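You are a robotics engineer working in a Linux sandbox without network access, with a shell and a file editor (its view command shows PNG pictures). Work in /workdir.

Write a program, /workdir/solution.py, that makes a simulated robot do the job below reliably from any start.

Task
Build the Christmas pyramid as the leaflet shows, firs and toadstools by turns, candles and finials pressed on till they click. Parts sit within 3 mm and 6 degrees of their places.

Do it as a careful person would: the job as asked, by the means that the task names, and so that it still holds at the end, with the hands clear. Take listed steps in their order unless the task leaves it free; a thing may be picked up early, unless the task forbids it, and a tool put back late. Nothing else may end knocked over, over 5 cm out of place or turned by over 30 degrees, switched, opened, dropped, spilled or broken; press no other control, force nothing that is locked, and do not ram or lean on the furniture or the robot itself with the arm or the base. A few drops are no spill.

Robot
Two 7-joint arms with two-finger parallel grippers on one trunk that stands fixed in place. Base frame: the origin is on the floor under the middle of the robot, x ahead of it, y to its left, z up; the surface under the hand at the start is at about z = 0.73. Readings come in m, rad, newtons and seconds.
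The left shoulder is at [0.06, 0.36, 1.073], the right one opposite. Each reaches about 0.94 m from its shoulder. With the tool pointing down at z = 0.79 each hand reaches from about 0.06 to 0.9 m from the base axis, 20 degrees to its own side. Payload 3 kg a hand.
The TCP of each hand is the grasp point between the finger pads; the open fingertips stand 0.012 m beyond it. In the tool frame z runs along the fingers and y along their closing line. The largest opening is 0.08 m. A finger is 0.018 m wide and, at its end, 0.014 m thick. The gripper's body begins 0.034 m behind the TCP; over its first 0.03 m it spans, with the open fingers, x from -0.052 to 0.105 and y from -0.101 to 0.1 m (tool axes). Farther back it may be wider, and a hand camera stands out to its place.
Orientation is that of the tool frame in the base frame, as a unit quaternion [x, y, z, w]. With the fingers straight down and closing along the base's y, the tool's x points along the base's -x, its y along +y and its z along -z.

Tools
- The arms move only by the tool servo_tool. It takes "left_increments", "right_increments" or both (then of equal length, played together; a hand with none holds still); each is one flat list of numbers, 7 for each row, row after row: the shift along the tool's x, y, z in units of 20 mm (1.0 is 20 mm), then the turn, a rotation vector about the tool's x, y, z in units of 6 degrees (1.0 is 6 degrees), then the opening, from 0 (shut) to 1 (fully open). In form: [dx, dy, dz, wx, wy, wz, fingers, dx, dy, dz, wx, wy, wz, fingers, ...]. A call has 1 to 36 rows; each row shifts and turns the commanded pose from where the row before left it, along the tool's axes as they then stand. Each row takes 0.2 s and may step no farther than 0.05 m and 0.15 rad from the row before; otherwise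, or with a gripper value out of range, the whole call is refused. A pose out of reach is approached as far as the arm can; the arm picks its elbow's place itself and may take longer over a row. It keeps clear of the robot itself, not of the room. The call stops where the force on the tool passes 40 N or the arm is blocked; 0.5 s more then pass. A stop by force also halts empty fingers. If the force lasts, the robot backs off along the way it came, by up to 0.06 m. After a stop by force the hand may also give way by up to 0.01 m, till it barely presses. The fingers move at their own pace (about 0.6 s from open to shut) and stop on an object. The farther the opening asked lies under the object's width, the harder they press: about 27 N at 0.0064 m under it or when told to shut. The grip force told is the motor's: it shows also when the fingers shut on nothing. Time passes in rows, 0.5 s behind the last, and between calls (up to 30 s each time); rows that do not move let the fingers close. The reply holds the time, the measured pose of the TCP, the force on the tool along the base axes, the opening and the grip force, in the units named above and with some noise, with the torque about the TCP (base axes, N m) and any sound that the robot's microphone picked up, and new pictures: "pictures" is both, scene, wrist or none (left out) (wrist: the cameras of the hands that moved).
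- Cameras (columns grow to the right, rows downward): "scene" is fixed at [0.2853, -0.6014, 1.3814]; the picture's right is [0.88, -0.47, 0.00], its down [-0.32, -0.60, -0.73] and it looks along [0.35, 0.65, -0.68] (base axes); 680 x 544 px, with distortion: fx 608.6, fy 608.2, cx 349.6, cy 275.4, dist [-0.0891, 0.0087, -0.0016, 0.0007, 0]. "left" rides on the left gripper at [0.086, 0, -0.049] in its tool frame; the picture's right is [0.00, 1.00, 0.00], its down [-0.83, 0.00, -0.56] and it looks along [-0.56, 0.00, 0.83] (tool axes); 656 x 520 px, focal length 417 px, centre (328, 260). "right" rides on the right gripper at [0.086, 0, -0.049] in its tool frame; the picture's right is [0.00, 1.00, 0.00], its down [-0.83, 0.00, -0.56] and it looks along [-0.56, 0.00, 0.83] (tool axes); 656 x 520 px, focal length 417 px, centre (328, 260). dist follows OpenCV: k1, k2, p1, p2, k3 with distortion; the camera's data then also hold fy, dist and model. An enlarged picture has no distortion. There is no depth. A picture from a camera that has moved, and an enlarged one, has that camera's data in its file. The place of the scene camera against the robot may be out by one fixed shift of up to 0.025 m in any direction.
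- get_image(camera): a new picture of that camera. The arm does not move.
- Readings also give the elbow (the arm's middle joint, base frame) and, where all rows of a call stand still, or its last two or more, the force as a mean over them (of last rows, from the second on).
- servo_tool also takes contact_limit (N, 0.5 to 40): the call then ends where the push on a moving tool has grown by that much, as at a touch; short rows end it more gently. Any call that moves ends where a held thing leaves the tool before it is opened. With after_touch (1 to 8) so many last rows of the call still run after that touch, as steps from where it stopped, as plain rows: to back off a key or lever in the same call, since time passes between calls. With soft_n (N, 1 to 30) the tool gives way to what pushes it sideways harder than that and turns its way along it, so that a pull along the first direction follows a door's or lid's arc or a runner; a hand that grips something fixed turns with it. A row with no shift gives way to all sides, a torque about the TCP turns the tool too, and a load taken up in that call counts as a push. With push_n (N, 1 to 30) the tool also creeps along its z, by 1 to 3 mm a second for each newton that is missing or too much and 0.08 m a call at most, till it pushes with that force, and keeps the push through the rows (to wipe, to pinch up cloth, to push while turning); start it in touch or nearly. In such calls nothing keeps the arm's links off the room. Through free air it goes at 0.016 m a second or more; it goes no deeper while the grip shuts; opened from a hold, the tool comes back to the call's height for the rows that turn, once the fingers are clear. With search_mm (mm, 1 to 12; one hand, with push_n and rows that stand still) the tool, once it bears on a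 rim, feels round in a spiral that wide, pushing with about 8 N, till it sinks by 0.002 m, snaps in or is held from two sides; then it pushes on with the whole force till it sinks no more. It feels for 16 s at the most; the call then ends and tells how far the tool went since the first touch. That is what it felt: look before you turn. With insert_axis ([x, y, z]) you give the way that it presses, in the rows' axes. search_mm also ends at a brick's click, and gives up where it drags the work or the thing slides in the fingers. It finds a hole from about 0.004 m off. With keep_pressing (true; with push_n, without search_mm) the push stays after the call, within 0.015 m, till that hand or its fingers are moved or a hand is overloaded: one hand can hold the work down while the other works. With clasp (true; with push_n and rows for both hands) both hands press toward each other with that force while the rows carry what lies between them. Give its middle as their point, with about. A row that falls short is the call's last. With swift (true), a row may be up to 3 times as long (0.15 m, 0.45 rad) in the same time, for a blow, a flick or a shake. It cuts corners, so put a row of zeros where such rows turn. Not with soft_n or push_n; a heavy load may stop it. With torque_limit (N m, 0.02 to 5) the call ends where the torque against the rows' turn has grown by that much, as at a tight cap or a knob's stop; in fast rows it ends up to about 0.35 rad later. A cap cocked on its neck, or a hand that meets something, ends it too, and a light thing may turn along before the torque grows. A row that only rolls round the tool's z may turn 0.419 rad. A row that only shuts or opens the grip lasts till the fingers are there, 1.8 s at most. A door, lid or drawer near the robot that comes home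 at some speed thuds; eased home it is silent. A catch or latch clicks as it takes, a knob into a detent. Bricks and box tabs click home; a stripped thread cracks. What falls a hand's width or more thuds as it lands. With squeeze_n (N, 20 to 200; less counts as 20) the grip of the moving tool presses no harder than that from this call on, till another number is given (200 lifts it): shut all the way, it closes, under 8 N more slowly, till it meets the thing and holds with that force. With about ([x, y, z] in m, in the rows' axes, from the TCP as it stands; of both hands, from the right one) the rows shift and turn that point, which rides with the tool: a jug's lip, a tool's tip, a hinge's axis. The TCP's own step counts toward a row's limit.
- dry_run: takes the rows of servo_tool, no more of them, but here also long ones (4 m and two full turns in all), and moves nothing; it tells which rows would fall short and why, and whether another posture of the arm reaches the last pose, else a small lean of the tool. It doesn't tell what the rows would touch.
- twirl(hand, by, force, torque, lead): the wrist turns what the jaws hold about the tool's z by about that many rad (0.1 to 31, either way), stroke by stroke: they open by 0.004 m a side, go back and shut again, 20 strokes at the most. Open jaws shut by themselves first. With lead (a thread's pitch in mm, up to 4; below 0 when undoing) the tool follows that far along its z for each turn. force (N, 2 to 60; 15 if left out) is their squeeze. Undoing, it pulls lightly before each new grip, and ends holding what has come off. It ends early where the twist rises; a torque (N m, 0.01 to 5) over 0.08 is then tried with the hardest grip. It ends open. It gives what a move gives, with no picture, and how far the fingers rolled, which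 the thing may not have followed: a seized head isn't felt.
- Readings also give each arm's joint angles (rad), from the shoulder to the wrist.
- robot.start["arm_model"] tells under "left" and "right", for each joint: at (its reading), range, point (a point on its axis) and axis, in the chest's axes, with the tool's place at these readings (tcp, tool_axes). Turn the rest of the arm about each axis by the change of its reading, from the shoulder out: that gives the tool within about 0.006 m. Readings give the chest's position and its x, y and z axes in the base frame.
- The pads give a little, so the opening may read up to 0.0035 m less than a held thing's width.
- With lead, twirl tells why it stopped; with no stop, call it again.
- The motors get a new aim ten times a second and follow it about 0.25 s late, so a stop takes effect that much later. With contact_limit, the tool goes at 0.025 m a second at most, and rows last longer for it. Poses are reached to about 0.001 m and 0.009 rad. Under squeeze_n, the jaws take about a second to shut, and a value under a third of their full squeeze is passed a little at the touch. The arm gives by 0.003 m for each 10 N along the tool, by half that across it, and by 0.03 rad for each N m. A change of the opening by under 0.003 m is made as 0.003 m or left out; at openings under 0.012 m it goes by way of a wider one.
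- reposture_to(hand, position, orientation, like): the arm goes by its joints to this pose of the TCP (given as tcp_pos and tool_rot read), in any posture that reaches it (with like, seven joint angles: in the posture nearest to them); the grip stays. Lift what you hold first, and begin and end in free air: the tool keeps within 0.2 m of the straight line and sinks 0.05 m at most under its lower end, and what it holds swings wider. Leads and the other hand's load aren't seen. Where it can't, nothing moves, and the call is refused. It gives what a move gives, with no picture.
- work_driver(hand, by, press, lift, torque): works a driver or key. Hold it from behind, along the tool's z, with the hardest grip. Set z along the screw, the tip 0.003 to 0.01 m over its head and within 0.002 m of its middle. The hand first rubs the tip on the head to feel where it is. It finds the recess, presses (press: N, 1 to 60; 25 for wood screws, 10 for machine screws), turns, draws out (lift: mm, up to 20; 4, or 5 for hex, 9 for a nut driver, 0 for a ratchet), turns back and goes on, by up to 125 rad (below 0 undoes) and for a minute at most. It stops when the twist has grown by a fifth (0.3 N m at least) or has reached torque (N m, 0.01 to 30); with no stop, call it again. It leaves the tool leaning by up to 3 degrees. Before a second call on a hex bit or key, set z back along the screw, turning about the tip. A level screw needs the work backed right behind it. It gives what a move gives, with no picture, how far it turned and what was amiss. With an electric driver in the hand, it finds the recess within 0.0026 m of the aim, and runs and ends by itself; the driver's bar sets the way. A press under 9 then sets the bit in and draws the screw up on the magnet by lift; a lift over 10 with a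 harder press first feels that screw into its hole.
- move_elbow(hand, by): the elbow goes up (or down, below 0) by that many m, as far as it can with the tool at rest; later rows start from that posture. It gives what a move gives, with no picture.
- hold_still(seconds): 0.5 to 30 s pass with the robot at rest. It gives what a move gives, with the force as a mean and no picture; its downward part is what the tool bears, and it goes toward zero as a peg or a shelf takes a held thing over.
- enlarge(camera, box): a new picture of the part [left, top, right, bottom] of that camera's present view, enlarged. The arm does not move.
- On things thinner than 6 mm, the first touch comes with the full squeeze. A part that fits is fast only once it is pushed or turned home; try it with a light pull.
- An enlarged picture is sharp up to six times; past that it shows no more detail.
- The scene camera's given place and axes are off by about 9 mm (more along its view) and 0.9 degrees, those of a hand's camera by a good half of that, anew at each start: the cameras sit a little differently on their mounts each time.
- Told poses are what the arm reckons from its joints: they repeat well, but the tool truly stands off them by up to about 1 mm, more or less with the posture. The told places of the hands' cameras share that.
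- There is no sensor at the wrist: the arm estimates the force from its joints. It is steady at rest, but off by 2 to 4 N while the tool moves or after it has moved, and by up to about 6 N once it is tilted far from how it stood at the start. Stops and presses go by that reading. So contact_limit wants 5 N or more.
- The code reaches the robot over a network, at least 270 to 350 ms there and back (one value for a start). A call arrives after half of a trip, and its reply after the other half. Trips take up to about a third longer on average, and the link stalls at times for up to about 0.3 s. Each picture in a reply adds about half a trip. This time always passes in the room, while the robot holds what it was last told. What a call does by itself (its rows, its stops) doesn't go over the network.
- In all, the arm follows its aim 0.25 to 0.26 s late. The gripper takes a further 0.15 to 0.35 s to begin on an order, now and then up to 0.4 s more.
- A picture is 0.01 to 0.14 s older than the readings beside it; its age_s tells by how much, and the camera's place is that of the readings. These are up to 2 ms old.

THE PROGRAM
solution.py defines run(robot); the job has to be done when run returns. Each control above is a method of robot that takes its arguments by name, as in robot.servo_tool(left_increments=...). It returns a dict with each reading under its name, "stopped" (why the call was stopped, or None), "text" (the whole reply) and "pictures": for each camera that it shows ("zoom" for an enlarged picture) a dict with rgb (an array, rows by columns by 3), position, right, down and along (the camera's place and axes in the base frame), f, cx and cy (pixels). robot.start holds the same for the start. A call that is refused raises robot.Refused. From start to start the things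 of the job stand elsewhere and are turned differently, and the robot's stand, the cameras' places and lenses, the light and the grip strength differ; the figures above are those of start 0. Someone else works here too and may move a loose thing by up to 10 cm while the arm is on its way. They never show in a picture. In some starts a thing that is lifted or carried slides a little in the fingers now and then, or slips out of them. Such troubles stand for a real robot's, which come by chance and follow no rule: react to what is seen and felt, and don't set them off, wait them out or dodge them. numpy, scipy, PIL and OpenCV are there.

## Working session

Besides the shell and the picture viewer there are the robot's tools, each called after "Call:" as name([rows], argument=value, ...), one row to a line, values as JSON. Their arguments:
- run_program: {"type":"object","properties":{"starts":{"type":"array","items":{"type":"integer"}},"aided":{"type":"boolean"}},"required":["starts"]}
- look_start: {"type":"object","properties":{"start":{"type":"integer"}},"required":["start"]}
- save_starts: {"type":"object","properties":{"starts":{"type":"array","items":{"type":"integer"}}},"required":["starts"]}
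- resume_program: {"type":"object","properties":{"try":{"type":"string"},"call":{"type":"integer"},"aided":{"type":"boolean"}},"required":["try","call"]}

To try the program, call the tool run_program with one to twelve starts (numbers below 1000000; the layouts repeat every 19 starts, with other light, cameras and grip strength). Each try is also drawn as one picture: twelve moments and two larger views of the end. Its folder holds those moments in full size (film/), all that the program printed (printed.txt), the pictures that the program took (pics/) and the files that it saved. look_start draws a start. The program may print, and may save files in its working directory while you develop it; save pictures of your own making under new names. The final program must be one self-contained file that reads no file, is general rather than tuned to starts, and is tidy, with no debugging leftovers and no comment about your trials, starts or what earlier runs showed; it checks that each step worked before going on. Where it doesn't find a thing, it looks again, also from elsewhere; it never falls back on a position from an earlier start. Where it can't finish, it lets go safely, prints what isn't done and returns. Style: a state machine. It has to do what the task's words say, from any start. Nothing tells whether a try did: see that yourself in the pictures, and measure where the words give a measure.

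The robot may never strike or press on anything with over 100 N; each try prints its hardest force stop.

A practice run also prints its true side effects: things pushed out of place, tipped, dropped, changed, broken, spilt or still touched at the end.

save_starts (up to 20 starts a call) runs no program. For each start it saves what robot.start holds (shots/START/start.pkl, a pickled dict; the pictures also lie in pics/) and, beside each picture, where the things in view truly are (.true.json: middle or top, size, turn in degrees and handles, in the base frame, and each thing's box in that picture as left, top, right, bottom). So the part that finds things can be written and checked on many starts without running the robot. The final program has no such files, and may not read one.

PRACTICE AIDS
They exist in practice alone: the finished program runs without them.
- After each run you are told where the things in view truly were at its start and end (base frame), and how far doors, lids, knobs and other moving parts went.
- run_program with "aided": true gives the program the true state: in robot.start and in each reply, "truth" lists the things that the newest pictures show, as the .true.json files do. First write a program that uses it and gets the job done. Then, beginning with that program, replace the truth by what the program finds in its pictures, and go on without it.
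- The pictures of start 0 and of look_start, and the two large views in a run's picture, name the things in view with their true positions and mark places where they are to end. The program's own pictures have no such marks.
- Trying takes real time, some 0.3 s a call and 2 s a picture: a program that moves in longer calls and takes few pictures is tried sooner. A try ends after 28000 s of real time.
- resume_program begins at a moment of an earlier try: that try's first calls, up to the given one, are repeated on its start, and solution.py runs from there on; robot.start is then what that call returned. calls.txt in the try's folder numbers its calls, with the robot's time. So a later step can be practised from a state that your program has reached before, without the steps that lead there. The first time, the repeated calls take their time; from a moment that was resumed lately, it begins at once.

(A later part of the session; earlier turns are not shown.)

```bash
            for hull in self.shadows[key]:
                cv2.fillConvexPoly(mask, hull, 0)
        return''')
open(p,'w').write(s)

p='src/b_parts.py'; s=open(p).read()
s=s.replace('''FOOT_TOP, DISC_TOP, SEAT_CIRCLE, SOCKET_CIRCLE, CUP_CIRCLE = 24, 28, 35, 72, 76
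''','''FOOT_TOP, SOCKET_CIRCLE, SOCKET_FLOOR, CUP_CIRCLE, CUP_FLOOR = 24, 72, 25, 76, 26
DISC_TOP, SEAT_CIRCLE, VANE_SEAT, ROD_TOP = 28, 35, 158, 178
SHOULDER, PILLAR_TOP, BEAM_HEIGHT = 123, 147, 12
''')
open(p,'w').write(s)
p='src/a_geom.py'; s=open(p).read()
s=s.replace("import functools\n","import collections\nimport functools\n")
s=s.replace('''def apart(a, b):''','''def matched(now, goal, turned):
    """The pose nearest to now that looks like goal, for a turned part or else for one with two like ends."""
    if turned:
        return pose(goal[:3, 3], aligning(now[:3, 2], goal[:3, 2]) @ now[:3, :3])
    return min(goal, goal @ spin(math.pi), key=lambda at: apart(now, at)[1])


def apart(a, b):''')
open(p,'w').write(s)
p='src/b_parts.py'; s=open(p).read()
s=s.replace('''        self.period = period and period * DEG
''','''        self.period, self.turned = period and period * DEG, period != 180
''')
open(p,'w').write(s)
E
cat > src/f_plan.py <<'E'


# ------------------------------------------------------------------ planning

FINGER_ROOM, LETTING_GO, TRAVEL_GAP = 6 * MM, 4 * MM, 16 * MM


class Grasp:
    """The tool's pose in a part's frame, and the part's width between the pads. Only firm ones serve for building."""

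    def __init__(self, tool, width, cost=0.0, firm=True):
        self.tool, self.width, self.cost, self.firm = tool, width, cost, firm


@functools.lru_cache(maxsize=None)
def grasps(kind):
    """All the ways to hold a kind, but for the turn about its axis."""
    found = []

    def add(point, rot, *details):
        found.append(Grasp(pose(np.multiply(point, MM) - rot[:, 2] * 3 * MM, rot), *details))

    leans = [(0, False)] + list(itertools.product(np.arange(15, 140, 15) * DEG, (False, True)))
    for (rank, (height, width)), (lean, camera_up) in itertools.product(enumerate(kind.grips), leans):
        rot, cost, height = tool_frame(0, lean, camera_up), 0.4 * rank + 0.5 * lean ** 2, height / MM
        if kind is FOOT:
            for k in range(12 * (lean < 40 * DEG)):
                add(UP * (height + 4 * math.sin(lean)), tool_frame(k * 15 * DEG, lean, camera_up), width, cost)
        elif kind is BEAM:
            for along in (-60, -45, -30, 0, 30) * int(lean < 50 * DEG):
                add((along, 0, height + 5 + 4 * math.sin(lean)), rot, width, cost)
        else:
            add((0, 0, height), rot, width, cost)
            for out in (3, 5.5) * int(lean > 20 * DEG and kind is not VANE):
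                add((-out, 0, height), rot, width, cost + 0.1 * out)
    if kind is FINIAL:
        for out in (0, 3, 5.5):
            add((-out, 0, 11.5), np.array([[0, 0, 1.0], [1, 0, 0], [0, 1, 0]]), 23 * MM, 2, False)
    return [grasp for grasp in found if hand_gap(grasp.tool[None], grasp.width + 2 * FINGER_ROOM, kind.balls) > -0.5 * MM]


class Way:
    """How a hand holds a part at one place: the tool's pose, and its posture when it hovers over that by rise."""

    def __init__(self, hand, grasp, tool, room, rise, joints, cost):
        self.hand, self.grasp, self.tool, self.rise, self.joints, self.cost = hand, grasp, tool, rise, joints, cost
        self.opening = grasp.width + 2 * room


class Goal:
    """A pose to bring a part to: a slot of the pyramid, or else a free spot."""

    def __init__(self, at, slot=None, cost=0.0):
        self.pose, self.slot, self.cost = at, slot, cost


class Carry:
    """A thing, how it is picked up, and how it is set down at a goal; or, for the turntable, how far it is twisted."""

    def __init__(self, thing, pick, goal, place, later=0.0, twist=0.0):
        self.thing, self.pick, self.goal, self.place, self.twist = thing, pick, goal, place, twist
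        self.cost = pick.cost + place.cost + goal.cost + later + thing.failures[pick.hand, pick.grasp]


def cheapest(options):
    return min(filter(None, options), key=lambda option: option.cost, default=None)


class Planner:
    """Works out how the hands can take things and get about in the scene."""

    def __init__(self, scene, hands):
        self.scene, self.hands = scene, hands

    def hand_room(self, tools, opening, balls):
        """The least gap between the hand at each pose and the ground or the balls."""
        return np.minimum(self.scene.ground.gap(carried(tools, hand_corners(opening))), hand_gap(tools, opening, balls))

    def room(self, sets, balls):
        return np.minimum(self.scene.ground.gap(sets), ball_gap(sets, balls))

    def ways(self, hand, thing, at, room, before):
        """The best way for each grasp of the thing at that pose, with that room beside each pad.

        before gives the grasps to try, each with the posture from which the arm comes.
        """
        kind, balls, chain, choice = thing.kind, self.scene.balls(thing), hand.chain, list(before)
        if norm(at[:3, 3] - chain.points[0]) > 1.03 or not choice:
            return {}
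        spins = np.array([0, math.pi])
        if kind.turned:
            tilt = angle_between(UP, at[:3, 2])
            at = pose(at[:3, 3], turn(UP * math.atan2(at[1, 2], at[0, 2])) @ turn((0, tilt, 0)))
            spins = np.arange(0, 360, 15 if tilt < 0.5 else 5) * DEG
        which = np.repeat(np.arange(len(choice)), len(spins))
        widths, costs = np.array([(grasp.width, grasp.cost) for grasp in choice])[which].T
        tools = at @ spun(np.resize(spins, len(which)), np.array([grasp.tool for grasp in choice])[which])
        keep = np.flatnonzero((tools[:, 2, 2] < 0.05) & (np.abs(tools[:, 2, 1]) < (0.8 if kind is BEAM else 0.4)))
        own = carried(at, kind.balls)
        rises = np.maximum(np.max(own[:, 2] + own[:, 3]) + 35 * MM - tools[:, 2, 3], max(kind.plug + 25 * MM, 50 * MM))
        gaps = np.full(len(tools), 0.1)
        for share in (0, 0.25, 0.5, 0.75, 1):
            for width in np.unique(widths[keep]):
                same = keep[widths[keep] == width]
                raised = shifted(tools[same], np.outer(rises[same] * share, UP))
                gaps[same] = np.minimum(gaps[same], self.hand_room(raised, width + 2 * room, balls) - 4 * MM * share)
            keep = keep[gaps[keep] > 0]
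        if not len(keep):
            return {}
        low, reached = chain.solve(tools[keep])
        keep, low = keep[reached], low[reached]
        if not len(keep):
            return {}
        high, reached = chain.solve(shifted(tools[keep], np.outer(rises[keep], UP)), low)
        reached &= np.minimum(self.room(chain.links(low), balls), self.room(chain.links(high), balls)) > 5 * MM
        total = (costs[keep] / 2 + np.maximum(chain.strain(low)[0], chain.strain(high)[0])
                 + 2 * np.maximum(1 - gaps[keep] / (7 * MM), 0) ** 2 + 3 * tools[keep, 2, 1] ** 2
                 + 0.06 * norm(high - np.array(list(before.values()))[which[keep]]))
        return {choice[which[k]]: Way(hand, choice[which[k]], tools[k], room, rises[k], high[i], total[i])
                for i in np.argsort(-total) for k in [keep[i]] if reached[i]}

    def picks(self, hand, thing, at=None, choice=None):
        """The ways to pick the thing up, with less room beside the pads where there is no other. Held, it has one."""
        if hand.load is thing and at is None:
            grasp = Grasp(inverse(hand.grasp), hand.opening)
            return {grasp: Way(hand, grasp, hand.tool, 0, 0, hand.joints, 0)}
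        if at is None and any(other.load for other in self.hands):
            return {}
        at, before = thing.pose if at is None else at, dict.fromkeys(choice or grasps(thing.kind), hand.joints)
        ways = self.ways(hand, thing, at, FINGER_ROOM, before)
        if not ways or cheapest(ways.values()).cost > 1.5:
            for grasp, way in self.ways(hand, thing, at, FINGER_ROOM / 2, before).items():
                way.cost += 1
                ways[grasp] = cheapest([way, ways.get(grasp)])
        return ways

    def places(self, hand, thing, goal, picks):
        before = {grasp: way.joints for grasp, way in picks.items() if grasp.firm or not goal.slot}
        return self.ways(hand, thing, goal.pose, LETTING_GO, before)

    def direct(self, picks, goals):
        """The best way to take one of the things to one of the goals in one grasp."""
        return cheapest(Carry(thing, ways[grasp], goal, place) for (hand, thing), ways in picks.items() for goal in goals
                        for grasp, place in self.places(hand, thing, goal, ways).items())

    def relay(self, thing, picks, goals):
        """The best way to set the thing down on a free spot from which one more grasp takes it to a goal."""
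        kind, found, ends = thing.kind, [], {hand: {} for hand in self.hands}
        for hand, goal in itertools.product(self.hands, goals):
            firm = {grasp: hand.joints for grasp in grasps(kind) if grasp.firm}
            for grasp, way in self.ways(hand, thing, goal.pose, LETTING_GO, firm).items():
                ends[hand][grasp] = cheapest([way, ends[hand].get(grasp)])
        rests = [resting(kind, 0)] * (kind in (FIR, TOADSTOOL, CANDLE, FINIAL, VANE))
        if kind is not VANE:
            rests += list(spun(np.arange(8) * 45 * DEG, resting(kind, kind.rests[-1 if kind is TURNTABLE else 1][0])))
        for spot, rest in itertools.product(self.free_spots(thing), rests):
            rolls = kind in (CANDLE, PILLAR) and rest[2, 2] < 0.9
            goal = Goal(shifted(rest, spot), cost=norm(spot - thing.heart) + 2 * rolls)
            firsts = [(picks[hand, thing][grasp], way) for hand in self.hands
                      for grasp, way in self.places(hand, thing, goal, picks[hand, thing]).items()]
            seconds = [way.cost + ends[hand][grasp].cost for hand in self.hands if firsts and ends[hand]
                       for grasp, way in self.ways(hand, thing, goal.pose, FINGER_ROOM,
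                                                   dict.fromkeys(ends[hand], hand.joints)).items()]
            found += [Carry(thing, pick, goal, place, min(seconds, default=20) - 1) for pick, place in firsts]
        return cheapest(found)

    def twisting(self, angle):
        """How to turn the turntable by its rod, or None."""
        turntable, found = self.scene.placed(TURNTABLE)[0], []
        for hand in self.hands:
            for way in self.picks(hand, turntable, choice=grasps(TURNTABLE)[:1] + grasps(TURNTABLE)[1:3]).values():
                for twist in (angle, angle - math.copysign(2 * math.pi, angle)):
                    joints, balls = way.joints, self.scene.balls(turntable)
                    for tool in twist_path(way.tool, turntable, twist):
                        joints, reached = hand.chain.solve(tool, joints)
                        if not reached or self.hand_room(tool[None], way.opening, balls) < 3 * MM:
                            break
                    else:
                        found.append(Carry(turntable, way, Goal(None, cost=0.1 * abs(twist)), way, twist=twist))
        return cheapest(found)

    def next_move(self, kind):
        """The carry that best brings a part of that kind on toward its place, or None."""
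        def goals():
            return [Goal(slot.pose, slot) for slot in self.scene.slots(kind)]

        picks = {(hand, thing): self.picks(hand, thing) for hand in self.hands for thing in self.scene.loose(kind)}
        best, ends = self.direct(picks, goals()), goals()
        if kind in (FIR, TOADSTOOL) and (not best or best.cost > 2):
            for angle in np.array([1, -1, 2, -2, 3, -3, 4]) * 45 * DEG:
                self.scene.twist(angle)
                after, ends = self.direct(picks, goals()), ends + goals()
                self.scene.twist(-angle)
                if after and (not best or after.cost + (0.2 if best.twist else 1) < best.cost):
                    twist = self.twisting(angle)
                    if twist:
                        best, twist.cost = twist, after.cost
        if not best or best.cost > 4.5:
            best = cheapest([best] + [self.relay(thing, picks, ends) for thing in self.scene.loose(kind)[:2]])
        return best

    def foot_move(self):
        """How to bring the foot to a clear spot of the bare table in easy reach of both arms; None if it may stay."""
        ground, foot = self.scene.ground, self.scene.loose(FOOT)[0]
        spots = ground.spots(10 * MM, foot.pose[:3, 3], 0.2)
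        spots = spots[(ground.flat(spots) > 0.104) & (ground.read(ground.inland, spots) > 0.112) & (spots[:, 2] == TABLE_TOP)]
        room = self.elbow_room(spots, foot) - 0.096
        spots, room = spots[room > 8 * MM], room[room > 8 * MM]
        left, right = (norm(spots[:, :2] - hand.chain.points[0, :2]) for hand in self.hands)
        spot = spots[np.argmin(0.4 * left + 0.6 * right + 1.5 * np.maximum(0.04 - room, 0))] if len(spots) else foot.pose[:3, 3]
        goal = Goal(pose(spot) @ spin(-10 * DEG))
        distance, angle = apart(foot.pose, matched(foot.pose, goal.pose, False))
        if distance > 15 * MM or angle > 20 * DEG or any(hand.load for hand in self.hands):
            return self.direct({(hand, foot): self.picks(hand, foot) for hand in self.hands}, [goal])
        return None

    def elbow_room(self, spots, thing):
        """How far the spots are from all other things, seen from above."""
        balls = self.scene.balls(thing)
        return np.array([np.min(norm(balls[:, :2] - spot[:2]) - balls[:, 3], initial=1) for spot in spots])

    def free_spots(self, thing, count=4):
        """Level spots, apart from each other, with room for the thing and a hand."""
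        ground, size, chosen = self.scene.ground, thing.kind.size, []
        spots = ground.spots(15 * MM)
        spots = spots[(ground.flat(spots) > size + 12 * MM) & (ground.read(ground.inland, spots) > size + 35 * MM)
                      & (spots[:, 0] < 0.9)]
        room = self.elbow_room(spots, thing) - size
        worth = np.minimum(room, 0.08) - 0.25 * norm(spots[:, :2] - (0.3, thing.heart[1] / 2))
        for k in np.argsort(-worth):
            if room[k] > 20 * MM and len(chosen) < count and all(norm(spots[k] - spot) > 0.11 for spot in chosen):
                chosen.append(spots[k])
        return chosen

    def viewpoint(self, hand, point, bearing, tilt, distance):
        """A clear posture from which the camera looks at the point, as near as can be to the given view; or None."""
        changes = sorted(itertools.product((0, 1, -1, 2, -2), (0, 1, 2, 3, 4.5), (0, 1, 2, 3)), key=lambda c: sum(map(abs, c)))
        rots = [tool_frame(bearing + a * 15 * DEG, tilt + b * 10 * DEG) for a, b, _ in changes]
        joints, reached = hand.chain.solve([pose(point - rot @ (LENS[:3, 2] * (distance + 0.04 * c) + LENS[:3, 3]), rot)
                                            for rot, (_, _, c) in zip(rots, changes)])
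        reached &= self.clearances(hand, joints, self.scene.balls(hand.load))[1] > 25 * MM
        return joints[np.argmax(reached)] if reached.any() else None

    def clearances(self, hand, joints, balls):
        """For rows of joint angles: the tool's poses, and the least gap of the arm, the hand and its load."""
        tools = hand.chain.forward(joints)[0]
        gaps = np.minimum(self.hand_room(tools, hand.opening, balls), self.room(hand.chain.links(joints), balls))
        if hand.load:
            gaps = np.minimum(gaps, self.room(carried(tools @ hand.grasp, hand.load.kind.balls), balls))
        return tools, gaps

    def passable(self, hand, a, b, balls, ends, end_gaps):
        """Whether the arm can go straight from posture to posture. Near the route's ends, smaller gaps will do."""
        count = 3 + int(np.abs(b - a) @ (0.7, 0.7, 0.4, 0.5, 0.3, 0.3, 0.13) / 0.02)
        shares = np.linspace(0, 1, count)[:, None]
        points = hand.chain.forward(a + (b - a) * shares)[0][:, :3, 3]
        line = points[0] + (points[-1] - points[0]) * shares
        if points[:, 2].min() < line[:, 2].min() - 0.035 or norm(points - line).max() > 0.15:
            return False
        for part in np.array_split(np.arange(count), 1 + count // 10):
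            gaps = self.clearances(hand, a + (b - a) * shares[part], balls)[1]
            eased = end_gaps - 2 * MM + 0.12 * norm(points[part, None] - ends)
            if np.any(gaps < np.minimum(TRAVEL_GAP, eased.min(1))):
                return False
        return True

    def route(self, hand, goal, barred=()):
        """The postures through which the arm gets to the goal posture, or None. None of barred may be the first."""
        balls = np.vstack([self.scene.balls(hand.load)] + [other.balls() for other in self.hands if other is not hand])
        nodes = np.array([hand.joints, goal])
        tools, end_gaps = self.clearances(hand, nodes, balls)
        seeds = [hand.joints + (goal - hand.joints) * share for share in (0, 1, 0.25, 0.5, 0.75)]
        middles = hand.chain.forward(seeds)[0]
        middles[2:, :3, 3] = [blend(*tools, share)[:3, 3] for share in (0.25, 0.5, 0.75)]
        lifts = [(0, 0, 0.04), (0, 0, 0.09), (0, 0, 0.15), (-0.03, 0, 0.22), (-0.12, 0, 0.12), (-0.12, 0, 0.28)]
        nodes = np.vstack([nodes, hand.chain.solve([shifted(middles, lift) for lift in lifts], seeds * len(lifts))[0]])
        points = hand.chain.forward(nodes)[0][:, :3, 3]
        costs = 0.5 + np.abs(nodes[:, None] - nodes).max(2) + 2 * norm(points[:, None] - points)
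        costs[:, 2:][:, self.clearances(hand, nodes[2:], balls)[1] < min(TRAVEL_GAP, end_gaps.min() - 2 * MM)] = np.inf
        costs[0, [k for k, node in enumerate(nodes) if any(np.allclose(node, bar) for bar in barred)]] = np.inf
        open_edges = set()
        for _ in range(150):
            lengths, before = dijkstra(costs, indices=0, return_predecessors=True)
            if np.isinf(lengths[1]):
                break
            path = [1]
            while path[0]:
                path.insert(0, before[path[0]])
            for edge in zip(path, path[1:]):
                if edge not in open_edges and not self.passable(hand, *nodes[list(edge)], balls, points[:2], end_gaps):
                    costs[edge] = np.inf
                    break
                open_edges.add(edge)
            else:
                return nodes[path[1:]]
        return None


def twist_path(tool, turntable, angle):
    """The tool's poses as it turns the turntable."""
    axis = pose(turntable.pose[:3, 3])
    return axis @ spun(np.linspace(0, angle, 2 + int(abs(angle) / 0.3))[1:], inverse(axis) @ tool)
E
cat > src/h_job.py <<'E'


# ------------------------------------------------------------------ the job

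STEPS = (FOOT, TURNTABLE, *[FIR, TOADSTOOL] * 2, *[PILLAR] * 2, *[CANDLE] * 4, BEAM, *[FINIAL] * 2, VANE)
# The views of a hand's tour: shifts from the middle of the work, bearing (both toward the hand's side), tilt, distance.
TOUR = ((0, 0, -45, 0, 0.34), (0, 0.04, 20, -15, 0.34), (-0.03, 0.24, 35, -5, 0.38), (-0.04, 0.38, 5, -20, 0.40),
        (-0.03, 0.28, -30, -10, 0.38))
TALLEST, TOUCH, PRESS, MOST_TROUBLES = 0.19, 8, 30, 24


class Job:
    """The state machine. Each state does one step, checks it, and returns the next state."""

    def __init__(self, robot):
        self.robot, self.hands = robot, [Hand(robot, name) for name in HANDS]
        self.scene = self.planner = self.middle = self.carry = None
        self.hand, self.way, self.last_seen = self.hands[0], None, None
        self.troubles = self.searches = self.tries = 0

    def run(self):
        state = self.orient
        while state:
            try:
                state = state()
            except (Trouble, self.robot.Refused) as trouble:
                print(f"{state.__name__}: {trouble}")
                self.troubles += 1
                ending = state in (self.give_up, self.finish)
                state = None if ending else self.recover if self.troubles < MOST_TROUBLES else self.give_up
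        undone = collections.Counter(STEPS) - collections.Counter(thing.kind for thing in (self.scene.built if self.scene else ()))
        print("Not done: " + ", ".join(f"{n} {kind.name}" for kind, n in undone.items()) if undone else "The pyramid is built.")

    # -------------------------------------------------------------- getting about

    def travel(self, hand, joints):
        barred = []
        while len(barred) < 6:
            route = self.planner.route(hand, joints, barred)
            if route is None:
                break
            try:
                for posture in route:
                    hand.swing(posture)
                    self.watch(hand)
                return
            except self.robot.Refused:
                barred.append(posture)
        raise Trouble(f"the {hand.name} arm finds no free route")

    @staticmethod
    def watch(hand):
        """Checks that a move through free air ran its course, and that the load is still held."""
        if hand.load and not hand.holding:
            raise Trouble(f"the {hand.load.kind.name} has left the fingers")
        if hand.stopped:
            raise Trouble(f"the {hand.name} arm was stopped: {hand.stopped}")

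    def park(self, hand):
        at = pose((0.36, 0.5 * hand.side, 1.1), tool_frame(0, 0))
        if norm(hand.tool[:3, 3] - at[:3, 3]) > 0.03:
            self.travel(hand, hand.chain.solve(at)[0][0])

    def use(self, hand):
        """Makes that hand the working one and takes the other out of its way."""
        self.hand = hand
        self.park(self.hands[hand is self.hands[0]])

    def tour(self, hand, middle, stops, turned=0):
        self.use(hand)
        if hand.jaws < 0.07:
            hand.set_jaws(0.08)
        views = []
        for dx, dy, bearing, tilt, distance in stops:
            joints = self.planner.viewpoint(hand, middle + (dx, dy * hand.side, 0), (bearing + turned) * hand.side * DEG,
                                            tilt * DEG, distance)
            if joints is not None:
                self.travel(hand, joints)
                views.append(hand.glance())
        return views

    # -------------------------------------------------------------- states: finding the parts

    def orient(self):
        """Finds the table, and roughly the middle of the work, in the pictures of the start."""
        views = [hand.view or hand.glance() for hand in self.hands]
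        for view in views:
            seat_by_fingers([view])
        self.scene = Scene(Ground(views))
        self.scene.ground.ceiling[:] = TABLE_TOP + TALLEST
        self.planner = Planner(self.scene, self.hands)
        search = Search(FOOT, views, [])
        spots = self.scene.ground.spots(search.pitch)
        guesses = search.guesses(spots, FOOT.rests)
        self.middle = search.sharpen(guesses[0])[:3, 3] if len(guesses) else spots.mean(0)
        return self.survey

    def calibrate(self, hand):
        """Finds the foot with this hand's camera, and on it how the camera sits; gives the views taken."""
        for aside in (0, 0.06, -0.2, 0.25):
            views = self.tour(hand, self.middle + (0, aside, 0), TOUR[:2])
            if len(views) == 2:
                seat_by_fingers(views)
                search = Search(FOOT, views, [])
                foot = search.best(self.scene.ground.spots(search.pitch, self.middle + (0, aside, 0), 0.2), FOOT.rests, 0.4)
                mount, quality = seat_by_foot(views, foot) if foot else (None, 0)
                if quality > 0.65:
                    hand.mount, hand.cast, self.middle = mount, np.mean([view.cast for view in views], 0), foot.pose[:3, 3]
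                    return views
        raise Trouble(f"the {hand.name} camera does not find the foot")

    def survey(self):
        """Looks over the table with both hands and finds the parts."""
        views = [view for hand in self.hands[::-1] for view in self.calibrate(hand) + self.tour(hand, self.middle, TOUR[2:])]
        self.scene.ground = Ground(views)
        self.scene.take_stock(views)
        self.scene.ground.add_holders(views, self.scene.things)
        return self.choose

    def search(self):
        """Looks for missing parts: first where one was last seen, then all over the table from changing sides."""
        self.searches += 1
        if self.searches > 4:
            print("Not found: " + ", ".join(kind.name for kind in self.scene.missing()))
            return self.give_up
        if self.searches == 1 and self.last_seen is not None:
            point = np.append(self.last_seen[:2], TABLE_TOP)
            views = self.tour(self.hand, point, [(0, 0, bearing, -10, 0.3) for bearing in (-50, 0, 40)])
        else:
            views = [view for hand in sorted(self.hands, key=lambda item: item is not self.hand)
                     for view in self.tour(hand, self.middle, TOUR, (0, 0, 25, -25)[self.searches - 1])]
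        self.scene.take_stock(views)
        if self.scene.missing():
            self.scene.take_stock(views, leaning=True)
        return self.choose

    # -------------------------------------------------------------- states: moving a part

    def choose(self):
        """Plans the next step of the leaflet."""
        scene, self.way, self.tries = self.scene, None, 0
        due = collections.Counter(thing.kind for thing in scene.built)
        kind = next((kind for k, kind in enumerate(STEPS) if STEPS[:k + 1].count(kind) > due[kind]), None)
        if not self.hand.load and scene.missing() and (self.searches < 2 or kind and not scene.loose(kind)):
            return self.search
        if kind is None:
            return self.inspect
        self.carry = self.planner.foot_move() if kind is FOOT else self.planner.next_move(kind)
        if kind is FOOT and not self.carry and not self.hand.load:
            scene.built = scene.loose(FOOT)
            return self.choose
        if not self.carry:
            self.searches, self.last_seen = 0, scene.loose(kind)[0].heart
            if not self.hand.load:
                scene.forget(scene.loose(kind)[0])
            raise Trouble(f"no way is free to move the {kind.name}")
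        return self.convey if self.hand.load else self.approach

    def approach(self):
        """Goes over the part and checks that it lies as it was seen."""
        thing, way = self.carry.thing, self.carry.pick
        self.use(way.hand)
        self.travel(way.hand, way.joints)
        way.hand.set_jaws(way.opening, picture=True)
        before = thing.pose
        if thing in self.scene.built:
            self.sight()
        else:
            found = Search(thing.kind, [way.hand.view], self.scene.others(thing)).confirm(before)
            if found.score < 0.45:
                self.lose(thing, f"the {thing.kind.name} is not where it was")
            thing.pose = found.pose
        motion = matched(before, thing.pose, thing.kind.turned) @ inverse(before)
        distance, angle = apart(way.tool, motion @ way.tool)
        if distance > 5 * MM or angle > 8 * DEG:
            thing.failures[way.hand, way.grasp] += 0.1
            raise Trouble(f"the {thing.kind.name} lies {distance / MM:.0f} mm and {angle / DEG:.0f} degrees off")
        way.tool = pose((motion @ way.tool)[:3, 3], way.tool[:3, :3]) if thing.upright and thing.kind.turned else motion @ way.tool
        return self.grip

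    def lose(self, thing, reason):
        self.scene.forget(thing)
        self.last_seen, self.searches = thing.heart, 0
        raise Trouble(reason)

    def sight(self):
        if not self.scene.sight(self.hand.look()):
            raise Trouble("the pyramid does not show as expected")

    def grip(self):
        """Goes down and shuts the fingers on the part."""
        hand, thing, self.way = self.hand, self.carry.thing, self.carry.pick
        way = self.way
        hand.glide((shifted(way.tool, UP * way.rise * 0.8), 5 * MM), (shifted(way.tool, UP * 6 * MM), 5 * MM),
                   (way.tool, 3 * MM), contact_limit=TOUCH)
        if hand.tool[2, 3] - way.tool[2, 3] > 3 * MM:
            raise Trouble(f"the fingers met something {(hand.tool[2, 3] - way.tool[2, 3]) / MM:.0f} mm over the grasp")
        hand.set_jaws(0)
        if not -5 * MM < hand.opening - way.grasp.width < 2.5 * MM:
            raise Trouble(f"the fingers shut to {hand.opening / MM:.0f} mm on the {thing.kind.name}")
        if self.carry.twist:
            return self.twist
        taken = inverse(hand.tool) @ way.tool @ inverse(way.grasp.tool)
        taken = shifted(taken, (0, -(inverse(hand.tool) @ way.tool)[1, 3], 0))
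        hand.load, hand.width = thing, way.grasp.width
        hand.grasp = matched(inverse(hand.tool) @ thing.pose, taken, thing.kind.turned)
        return self.lift

    def twist(self):
        """Turns the turntable so that a free seat comes within reach."""
        hand, turntable = self.hand, self.carry.thing
        hand.glide(*[(tool, 0.02) for tool in twist_path(hand.aim, turntable, self.carry.twist)])
        self.watch(hand)
        self.scene.twist(self.carry.twist)
        hand.set_jaws(self.way.opening)
        self.rise(picture=True)
        self.sight()
        return self.choose

    def rise(self, picture=False):
        """Goes straight up to where the hand hovers over its present work."""
        hand, way = self.hand, self.way
        top = shifted(hand.aim, UP * max(0, way.tool[2, 3] + way.rise - hand.aim[2, 3]))
        hand.glide((blend(hand.aim, top, 0.3), 5 * MM), (top, 12 * MM), picture=picture)
        self.way = None
        self.watch(hand)

    def lift(self):
        self.rise()
        return self.convey

    def convey(self):
        """Carries the part to over its goal."""
        self.travel(self.hand, self.carry.place.joints)
        self.way = self.carry.place
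        return self.aim

    def observe(self):
        """Measures in one picture how the part sits in the fingers, and where the pyramid stands."""
        hand, thing = self.hand, self.hand.load
        view = hand.look()
        self.watch(hand)
        slips = np.mgrid[-12:13:2, :1, -12:13:2, -20:21:4].reshape(4, -1).T
        poses = np.tile(np.eye(4), (len(slips), 1, 1))
        poses[:, :3, :3], poses[:, :3, 3] = turn(np.outer(slips[:, 3] * DEG, (0, 1, 0))), slips[:, :3] * MM
        thing.pose = view.tool @ hand.grasp
        quality = refit(thing, view, self.scene.others(thing), view.tool @ poses @ hand.grasp,
                        Play(view.tool, (1.2, 0.4, 1.2), (0.7, 3, 0.7)))
        if quality < 0.35:
            raise Trouble(f"the {thing.kind.name} does not show in the fingers as expected")
        hand.grasp = inverse(view.tool) @ thing.pose
        if self.carry.goal.slot:
            self.sight()

    def wanted(self, height):
        """The tool's pose that holds the part at that height over its goal."""
        hand, goal = self.hand, self.carry.goal
        at = goal.slot.pose if goal.slot else goal.pose
        if goal.slot and hand.load.kind is BEAM:
            at = self.scene.beam_target(over_rod=height > 45 * MM)
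        return matched(hand.tool @ hand.grasp, shifted(at, UP * height), hand.load.kind.turned) @ inverse(hand.grasp)

    def aim(self):
        """Brings the part to just over its place, correcting by what the camera shows."""
        hand, kind, slot = self.hand, self.hand.load.kind, self.carry.goal.slot
        self.observe()
        lowest = self.wanted(0)
        if (self.planner.hand_room(lowest[None], hand.opening + 4 * MM, self.scene.balls(hand.load)) < -3 * MM
                or not hand.chain.solve(lowest, hand.joints)[1]):
            raise Trouble(f"as the {kind.name} sits in the fingers, the hand cannot bring it home")
        for height in ([kind.plug + 4 * MM] + [28 * MM] * (kind is BEAM)) if slot else ():
            for _ in range(4):
                wanted = self.wanted(height)
                over = shifted(wanted, UP * max(0, hand.aim[2, 3] - wanted[2, 3]) * 0.6)
                hand.glide((over, 5 * MM), (wanted, 5 * MM), picture=True, contact_limit=TOUCH)
                self.watch(hand)
                self.observe()
                distance, angle = apart(hand.tool @ hand.grasp, self.wanted(height) @ hand.grasp)
                if distance < 2 * MM and angle < 2 * DEG:
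                    break
            else:
                raise Trouble(f"the {kind.name} does not come to rest over its place")
        return self.insert

    def height(self):
        """How far the held part is over its goal."""
        return self.hand.tool[2, 3] - self.wanted(0)[2, 3]

    def insert(self):
        """Lowers the part till it sits, and presses it home if it is one that clicks."""
        hand, kind, slot = self.hand, self.hand.load.kind, self.carry.goal.slot
        hand.clicked = False
        above = self.wanted(min(self.height(), kind.plug + 3 * MM if slot else 0.03))
        hand.glide((above, 5 * MM), (self.wanted(5 * MM), 3 * MM), (self.wanted(-1.5 * MM if slot else -0.5 * MM), 1.7 * MM),
                   contact_limit=TOUCH)
        if slot and kind.clicks and hand.holding and self.height() < kind.plug - 3 * MM:
            hand.glide((self.wanted(-9 * MM), 1.5 * MM), contact_limit=PRESS)
        if hand.holding and self.height() > 3 * MM:
            self.tries += 1
            if self.tries > 2:
                raise Trouble(f"the {kind.name} stops {self.height() / MM:.0f} mm short of its place")
            hand.glide((self.wanted(kind.plug + 6 * MM), 4 * MM))
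            return self.aim
        return self.release

    def release(self):
        """Eases off, lets go and draws back."""
        hand, thing = self.hand, self.hand.load
        if hand.force[2] > 6:
            hand.glide((shifted(hand.aim, UP * hand.force[2] * 0.2 * MM), 2 * MM))
        thing.pose, hand.load = self.wanted(0) @ hand.grasp, None
        hand.set_jaws(self.way.opening)
        self.rise(picture=True)
        return self.check

    def check(self):
        """Checks in a picture that the part sits in its place."""
        scene, thing, slot, view = self.scene, self.carry.thing, self.carry.goal.slot, self.hand.look()
        if slot:
            self.sight()
            thing.pose = matched(thing.pose, slot.pose, thing.kind.turned)
        leans = np.mgrid[-15:16:5, -15:16:5, 0:15:2].reshape(3, -1).T
        poses = np.tile(thing.pose, (len(leans), 1, 1))
        poses[:, :3, :3] = turn(leans * (DEG, DEG, 0)) @ poses[:, :3, :3]
        quality = refit(thing, view, scene.others(thing), shifted(poses, leans * (0, 0, MM)),
                        Play(thing.pose, (0.7, 0.7, 1.5) if slot else (2, 2, 0.7), (1.5, 1.5, 4)))
        if quality < 0.4:
            self.lose(thing, f"the {thing.kind.name} does not show where it was put")
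        if slot:
            distance, angle = apart(thing.pose, matched(thing.pose, slot.pose, thing.kind.turned))
            if distance > 2.5 * MM or angle > 5 * DEG or thing.kind.clicks and not self.hand.clicked:
                raise Trouble(f"the {thing.kind.name} is not home: {distance / MM:.1f} mm and {angle / DEG:.1f} degrees off")
        else:
            scene.settle(thing)
        if slot or thing.kind is FOOT:
            thing.slot = slot
            scene.built.append(thing)
            print(f"The {thing.kind.name} is in place.")
        return self.choose

    # -------------------------------------------------------------- states: trouble and the end

    def recover(self):
        """Draws the hand back after a step that went wrong, so that the job can be planned anew."""
        hand = self.hand
        if not self.scene or not self.scene.things:
            return self.survey if self.planner else self.orient
        if self.carry:
            self.carry.thing.failures[hand, self.carry.pick.grasp] += 0.5
        if hand.load and not hand.holding:
            self.scene.forget(hand.load)
            self.last_seen, self.searches, hand.load = hand.tool[:3, 3], 0, None
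        if self.way:
            if not hand.load and hand.jaws < self.way.opening:
                hand.set_jaws(self.way.opening)
            self.rise()
        return self.choose

    def inspect(self):
        """Looks the whole pyramid over once more."""
        views = self.tour(self.hand, self.scene.built[0].pose[:3, 3] + UP * 0.08, [(0, 0, bearing, 10, 0.34) for bearing in (-45, 15)])
        self.scene.straighten()
        self.scene.take_stock(views)
        return self.finish if len(self.scene.built) == len(STEPS) else self.choose

    def give_up(self):
        """Sets down what is held, as gently as can be."""
        hand = self.hand
        if hand.load:
            start = hand.aim
            hand.glide((shifted(start, UP * (TABLE_TOP - start[2, 3])), 4 * MM), contact_limit=6)
            hand.load = None
            hand.set_jaws(hand.opening + 2 * LETTING_GO)
            hand.glide((start, 10 * MM))
        return self.finish

    def finish(self):
        """Takes both hands clear of the table."""
        for hand in sorted(self.hands, key=lambda item: item is not self.hand) if self.planner else ():
            self.park(hand)
        return None


def run(robot):
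    Job(robot).run()
E
python3 - <<'E'
p='/workdir/src/g_hand.py'; s=open(p).read()
s=s.replace("self.load, self.grasp, self.clicked = None, None, False","self.load, self.grasp, self.width, self.clicked = None, None, 0.0, False")
s=s.replace('''    def look(self):''','''    @property
    def holding(self):
        return self.opening > 0.45 * self.width

    def look(self):''')
open(p,'w').write(s)
p='/workdir/src/d_find.py'; s=open(p).read()
s=s.replace("def best(self, spots, rests, tries=8):","def best(self, spots, rests, least=0.55):").replace("len(found) < tries","len(found) < 8").replace("best.score > 0.55","best.score > least")
open(p,'w').write(s)
E
cat > dev/hook.py <<'E'


# ---- development hooks (not part of the final program)
import pickle, time, os, zlib, traceback
LOG=open('log.txt','w'); NV=[0]; TRUTH={}; JOB=[None]
np.set_printoptions(precision=1,suppress=True,linewidth=200)
def log(*a): print(*a,file=LOG,flush=True)
class Spy:
    def __init__(s,r): s.r=r; s.start=r.start; s.Refused=r.Refused; s.n=0; s.t=0; s.truth=r.start.get('truth')
    def __getattr__(s,name):
        f=getattr(s.r,name)
        def g(**k):
            try: r=f(**k)
            except s.Refused as e: s.n+=1; log('   REFUSED',name,e); raise
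            s.n+=1; s.t=r.get('t',s.t)
            if r.get('truth'): s.truth=r['truth']
            h=k.get('hand') or ('left' if 'left_increments' in k else 'right')
            if name=='servo_tool':
                extra=[l for l in r['text'].split('\n') if not l.startswith(('t:','left','right','chest','truth','stopped'))]
                log('   #%d servo %s rows %d lim %s -> z %.1f F %s open %.1f'%(s.n,h[0],len(k[h+'_increments'])//7,k.get('contact_limit'),r[h+'_tcp_pos'][2]*1e3-730,r[h+'_force'],r[h+'_opening']*1e3),r.get('stopped') or '',extra or '')
            elif name=='reposture_to': log('   #%d swing %s'%(s.n,h[0]),np.array(r[h+'_tcp_pos'])*1e3,'qerr %.2f'%np.abs(np.array(k['like'])-r[h+'_joint angles']).max(),'open %.1f'%(r[h+'_opening']*1e3),r.get('stopped') or '')
            return r
        return g
_vinit=View.__init__
def vinit(self,picture,opening,mount=np.eye(4),cast=None):
    _vinit(self,picture,opening,mount,cast); NV[0]+=1; self.n=NV[0]; j=JOB[0]
    if j:
        pic=dict(picture); pic['rgb']=cv2.imencode('.png',np.asarray(picture['rgb']),[cv2.IMWRITE_PNG_COMPRESSION,1])[1]
        pickle.dump(dict(pic=pic,opening=opening,mount=mount,cast=cast,truth=j.robot.truth,call=j.robot.n),open('v%03d.pkl'%self.n,'wb'))
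View.__init__=vinit
KN={'pyramid foot':FOOT,'pyramid turntable':TURNTABLE,'little fir':FIR,'toadstool':TOADSTOOL,'cross beam':BEAM,'turned pillar':PILLAR,'vane wheel':VANE,'red finial':FINIAL,'pyramid candle':CANDLE}
def err(t):
    c=apply(t.pose,t.kind.middle); tt=[x for x in JOB[0].robot.truth or () if KN.get(x['name']) is t.kind]
    if not tt: return ''
    x=min(tt,key=lambda x:norm(c-x['centre'])); return 'err %s tilt %.0f/%d z0 %.0f'%((c-x['centre'])*1e3,angle_between(UP,t.pose[:3,2])/DEG,x['tilt'],x['foot_top_z'][0]*1e3-730)
def snap(j):
    sc=j.scene
    return dict(things=[(t.kind.name,t.pose,t in sc.built,t.slot and (sc.things.index(t.slot.holder),t.slot.point,t.slot.number)) for t in sc.things],built=[sc.things.index(t) for t in sc.built],
        hands=[(h.joints,h.mount,h.cast,h.grasp,h.load and h.load in sc.things and sc.things.index(h.load),h.width,h.jaws) for h in j.hands],middle=j.middle,hand=j.hands.index(j.hand),view=NV[0],call=j.robot.n)
def wrap_state(name):
    f=getattr(Job,name)
    def g(self):
        t0=time.process_time(); log('%s t=%.0f call %d view %d'%(name.upper(),self.robot.t,self.robot.n,NV[0]))
        if self.scene and self.scene.things: pickle.dump(snap(self),open('s%03d_%s.pkl'%(self.robot.n,name),'wb'))
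        try: r=f(self)
        except Trouble as e: log('  TROUBLE',e); raise
        if name=='survey': g_=self.scene.ground; pickle.dump(zlib.compress(pickle.dumps(g_.__dict__)),open('ground.pkl','wb'))
        if name in('survey','search'):
            for t in self.scene.things: log('    ',t.kind.name,'%.2f'%t.score,t.pose[:3,3]*1e3,'axis',t.pose[:3,2]*10,err(t))
        if name=='choose' and self.carry and r in(self.approach,self.convey):
            c=self.carry; log('  plan',c.thing.kind.name,c.pick.hand.name,'cost %.1f'%c.cost,'twist %.0f'%(c.twist/DEG),'slot' if c.goal.slot else 'spot','tilts %.0f/%.0f'%(angle_between(-UP,c.pick.tool[:3,2])/DEG,angle_between(-UP,c.place.tool[:3,2])/DEG),'up' if c.place.tool[2,0]>0 else 'low','at',c.pick.grasp.tool[:3,3]*1e3,'open %.0f'%(c.pick.opening*1e3))
        if name in('approach','check'): log('  ',self.carry.thing.kind.name,err(self.carry.thing))
        if name=='check' and self.carry.goal.slot: t=self.carry.thing; log('   off slot',(t.pose[:3,3]-self.carry.goal.slot.pose[:3,3])*1e3)
        if time.process_time()-t0>2: log('   cpu %.1f'%(time.process_time()-t0))
        return r
    g.__name__=name; setattr(Job,name,g)
for _n in 'orient survey search choose approach grip twist lift convey aim insert release check recover inspect give_up finish'.split():
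    if hasattr(Job,_n): wrap_state(_n)
_refit=refit
def refit(thing,view,*a,**k):
    p0=thing.pose; q=_refit(thing,view,*a,**k); d=inverse(view.tool)@thing.pose@inverse(p0)@view.tool
    log('    refit v%d q %.2f'%(view.n,q),d[:3,3]*1e3,rotvec(d[:3,:3])/DEG,err(thing)); return q
_sight=Scene.sight
def sight(self,view):
    p0=self.built[0].pose; r=_sight(self,view); f=self.built[0]
    log('    sight v%d %s q %.2f'%(view.n,r,LASTFIT[0].quality(*self.built)),(f.pose[:3,3]-p0[:3,3])*1e3,err(f),*['tt lean %s yaw %.0f'%(t.pose[:2,2]*178,yaw_of(t.pose)/DEG) for t in self.placed(TURNTABLE)]); return r
Scene.sight=sight
LASTFIT=[None]; _finit=Fit.__init__
def finit(self,*a,**k): _finit(self,*a,**k); LASTFIT[0]=self
Fit.__init__=finit
_confirm=Search.confirm
def confirm(self,start,rough=False):
    t=_confirm(self,start,rough)
    if not rough: log('    confirm %s v%s score %.2f moved'%(t.kind.name,[v.n for v in self.views],t.score),(t.heart-apply(start,t.kind.heart))*1e3)
    return t
Search.confirm=confirm
_height=Job.height
def height(self): h=_height(self); log('    height %.1f'%(h*1e3)); return h
Job.height=height
def run(robot):
    j=Job(Spy(robot)); JOB[0]=j; t0=time.time()
    if RESUME:
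        j.scene=Scene(Ground.__new__(Ground)); j.scene.ground.__dict__=pickle.loads(zlib.decompress(RESUME['ground'])); j.planner=Planner(j.scene,j.hands); S=RESUME['snap']
        K={k.name:k for k in Scene.KINDS}; j.scene.things=[Thing(K[n],p) for n,p,_,_ in S['things']]; j.scene.built=[j.scene.things[i] for i in S['built']]
        for t,(_,_,_,sl) in zip(j.scene.things,S['things']): t.slot=sl and Slot(j.scene.things[sl[0]],sl[1]/MM,sl[2])
        for h,(_,m,c,g,l,w,jw) in zip(j.hands,S['hands']): h.mount,h.cast,h.grasp,h.width,h.jaws,h.view=m,c,g,w,jw,None; h.load=None if l is None else j.scene.things[l]
        j.middle=S['middle']; j.hand=j.hands[S['hand']]; j.orient=j.choose
    if STOP_AFTER:
        ch=j.choose
        def choose():
            return None if len(j.scene.built)>=STOP_AFTER else ch()
        j.choose=choose
        if RESUME: j.orient=choose
    try: j.run()
    except Exception: log(traceback.format_exc()); print(traceback.format_exc()[-700:])
    print('sim %.0f real %.0f cpu %.0f calls %d views %d troubles %d'%(j.robot.t,time.time()-t0,time.process_time(),j.robot.n,NV[0],j.troubles))
E
cat > mk.py <<'E'
# usage: mk.py final | dev [stop_after] [run_dir snapshot]
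import sys,pickle,base64,glob
src=''.join(open('/workdir/src/'+f+'.py').read() for f in('a_geom','b_parts','c_fit','d_find','e_arm','f_plan','g_hand','h_job'))
if sys.argv[1]=='dev':
    src=src.replace('''            print(f"The {thing.kind.name} is in place.")\n''','')+open('/workdir/dev/hook.py').read()+'STOP_AFTER=%d\n'%int((sys.argv[2:] or [0])[0])
    if len(sys.argv)>3:
        d=dict(ground=pickle.load(open(sys.argv[3]+'/ground.pkl','rb')),snap=pickle.load(open(glob.glob(sys.argv[3]+'/s%03d_choose.pkl'%int(sys.argv[4]))[0],'rb')))
        src+='import base64\nRESUME=pickle.loads(base64.b64decode(%r))\n'%base64.b64encode(pickle.dumps(d))
    else: src+='RESUME=None\n'
open('/workdir/solution.py','w').write(src); compile(src,'s','exec')
E
cat > dev/t24.py <<'E'
exec(open('/workdir/dev/geo.py').read())
for _f in('e_arm','d_find','f_plan','g_hand','h_job'): exec(open(f'/workdir/src/{_f}.py').read())
import time,types
for run in RUNS[int(sys.argv[1]):int(sys.argv[2])]:
    vs=calibrated(run); t0=time.time(); S=Scene(Ground(vs)); S.take_stock(vs); S.ground.add_holders(vs,S.things); print(run,'%.1f'%(time.time()-t0),[k.name for k in S.missing()])
    T={(t['name'],*t['centre']):t for v in vs for t in v.truth if t['name'] in KN}.values(); out=[]
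    for th in S.things:
        c=apply(th.pose,th.kind.middle); tt=[t for t in T if KN[t['name']] is th.kind]
        if tt: t=min(tt,key=lambda t:norm(c-t['centre'])); out.append('%s %.2f %.1f/%.0f'%(th.kind.name[:3],th.score,norm(c-t['centre'])*1e3,math.acos(th.pose[2,2])/DEG-t['tilt']))
    print('  ',' | '.join(out))
    H=[Hand(types.SimpleNamespace(start=load('/workdir/shots/0/start.pkl')),h) for h in HANDS]; P=Planner(S,H); t0=time.time()
    c=P.foot_move(); c.thing.pose=c.goal.pose; S.built=[c.thing]; out=[]
    for kind in STEPS[1:]:
        for _ in range(4):
            c=P.next_move(kind)
            if not c: out.append(kind.name+' X'); break
            out.append('%s%s%s %.1f'%('@' if c.twist else '' if c.goal.slot else '~',kind.name[:3],c.pick.hand.name[0].upper(),c.cost))
            if c.twist: S.twist(c.twist); continue
            c.thing.pose=matched(c.thing.pose,c.goal.pose,kind.turned)
            if c.goal.slot: c.thing.slot=c.goal.slot; S.built.append(c.thing); break
        if not c: t=S.loose(kind)[0]; t.slot=S.slots(kind)[0]; t.pose=t.slot.pose; S.built.append(t)
    print('  ',' | '.join(out),'%.1f'%(time.time()-t0))
    cv2.imwrite(f'/workdir/view/g_{run}.png',np.uint8((S.ground.ceiling-.73)*8000+S.ground.table*50)[60:260,120:600])
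E
export OMP_NUM_THREADS=1 OPENBLAS_NUM_THREADS=1; (python3 dev/t24.py 0 3 > /tmp/l0 2>&1 & python3 dev/t24.py 3 5 > /tmp/l1 2>&1; wait); cat /tmp/l0 /tmp/l1
```

```text
008_start2 61.9 ['finial']
   foo 0.59 0.6/0 | tur 0.78 3.4/1 | van 0.94 1.5/0 | bea 0.96 1.2/0 | pil 0.88 0.9/0 | pil 0.89 1.3/0 | toa 0.95 3.7/0 | toa 0.79 1.2/0 | can 0.88 1.8/0 | can 0.78 0.8/0 | can 0.76 0.5/0 | can 0.85 1.2/0 | fir 0.78 1.3/0 | fir 0.77 3.9/-4 | fin 0.86 2.3/1
Traceback (most recent call last):
  File "/workdir/dev/t24.py", line 21, in <module>
    if not c: t=S.loose(kind)[0]; t.slot=S.slots(kind)[0]; t.pose=t.slot.pose; S.built.append(t)
                ~~~~~~~~~~~~~^^^
IndexError: list index out of range
009_start53 60.5 []
   foo 0.70 0.2/0 | tur 0.77 1.2/0 | van 0.93 1.6/0 | bea 0.98 0.9/0 | pil 0.86 1.0/0 | pil 0.83 0.8/0 | toa 0.94 1.6/0 | toa 0.84 1.6/-0 | can 0.79 1.9/0 | can 0.86 1.5/0 | can 0.85 2.2/0 | can 0.84 2.1/0 | fir 0.81 0.6/0 | fir 0.79 0.6/0 | fin 0.90 1.6/0 | fin 0.92 2.4/5
   turL 0.2 | firL 1.2 | toaL 1.0 | @firL 1.2 | firL 1.2 | toaL 3.5 | pilR 0.1 | pilR 0.2 | canR 0.3 | canR 0.3 | canR 0.4 | canL 0.4 | beaL 1.9 | finR 2.4 | finR 2.8 | vanR 0.2 19.4
009_start66 54.0 []
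Traceback (most recent call last):
  File "/workdir/dev/t24.py", line 9, in <module>
    if tt: t=min(tt,key=lambda t:norm(c-t['centre'])); out.append('%s %.2f %.1f/%.0f'%(th.kind.name[:3],th.score,norm(c-t['centre'])*1e3,math.acos(th.pose[2,2])/DEG-t['tilt']))
                                                                                                                                         ~~~~~~~~~^^^^^^^^^^^^^^
ValueError: math domain error
```

```bash
cd /workdir && python3 mk.py dev && wc -l solution.py
```

```text
2101 solution.py
```

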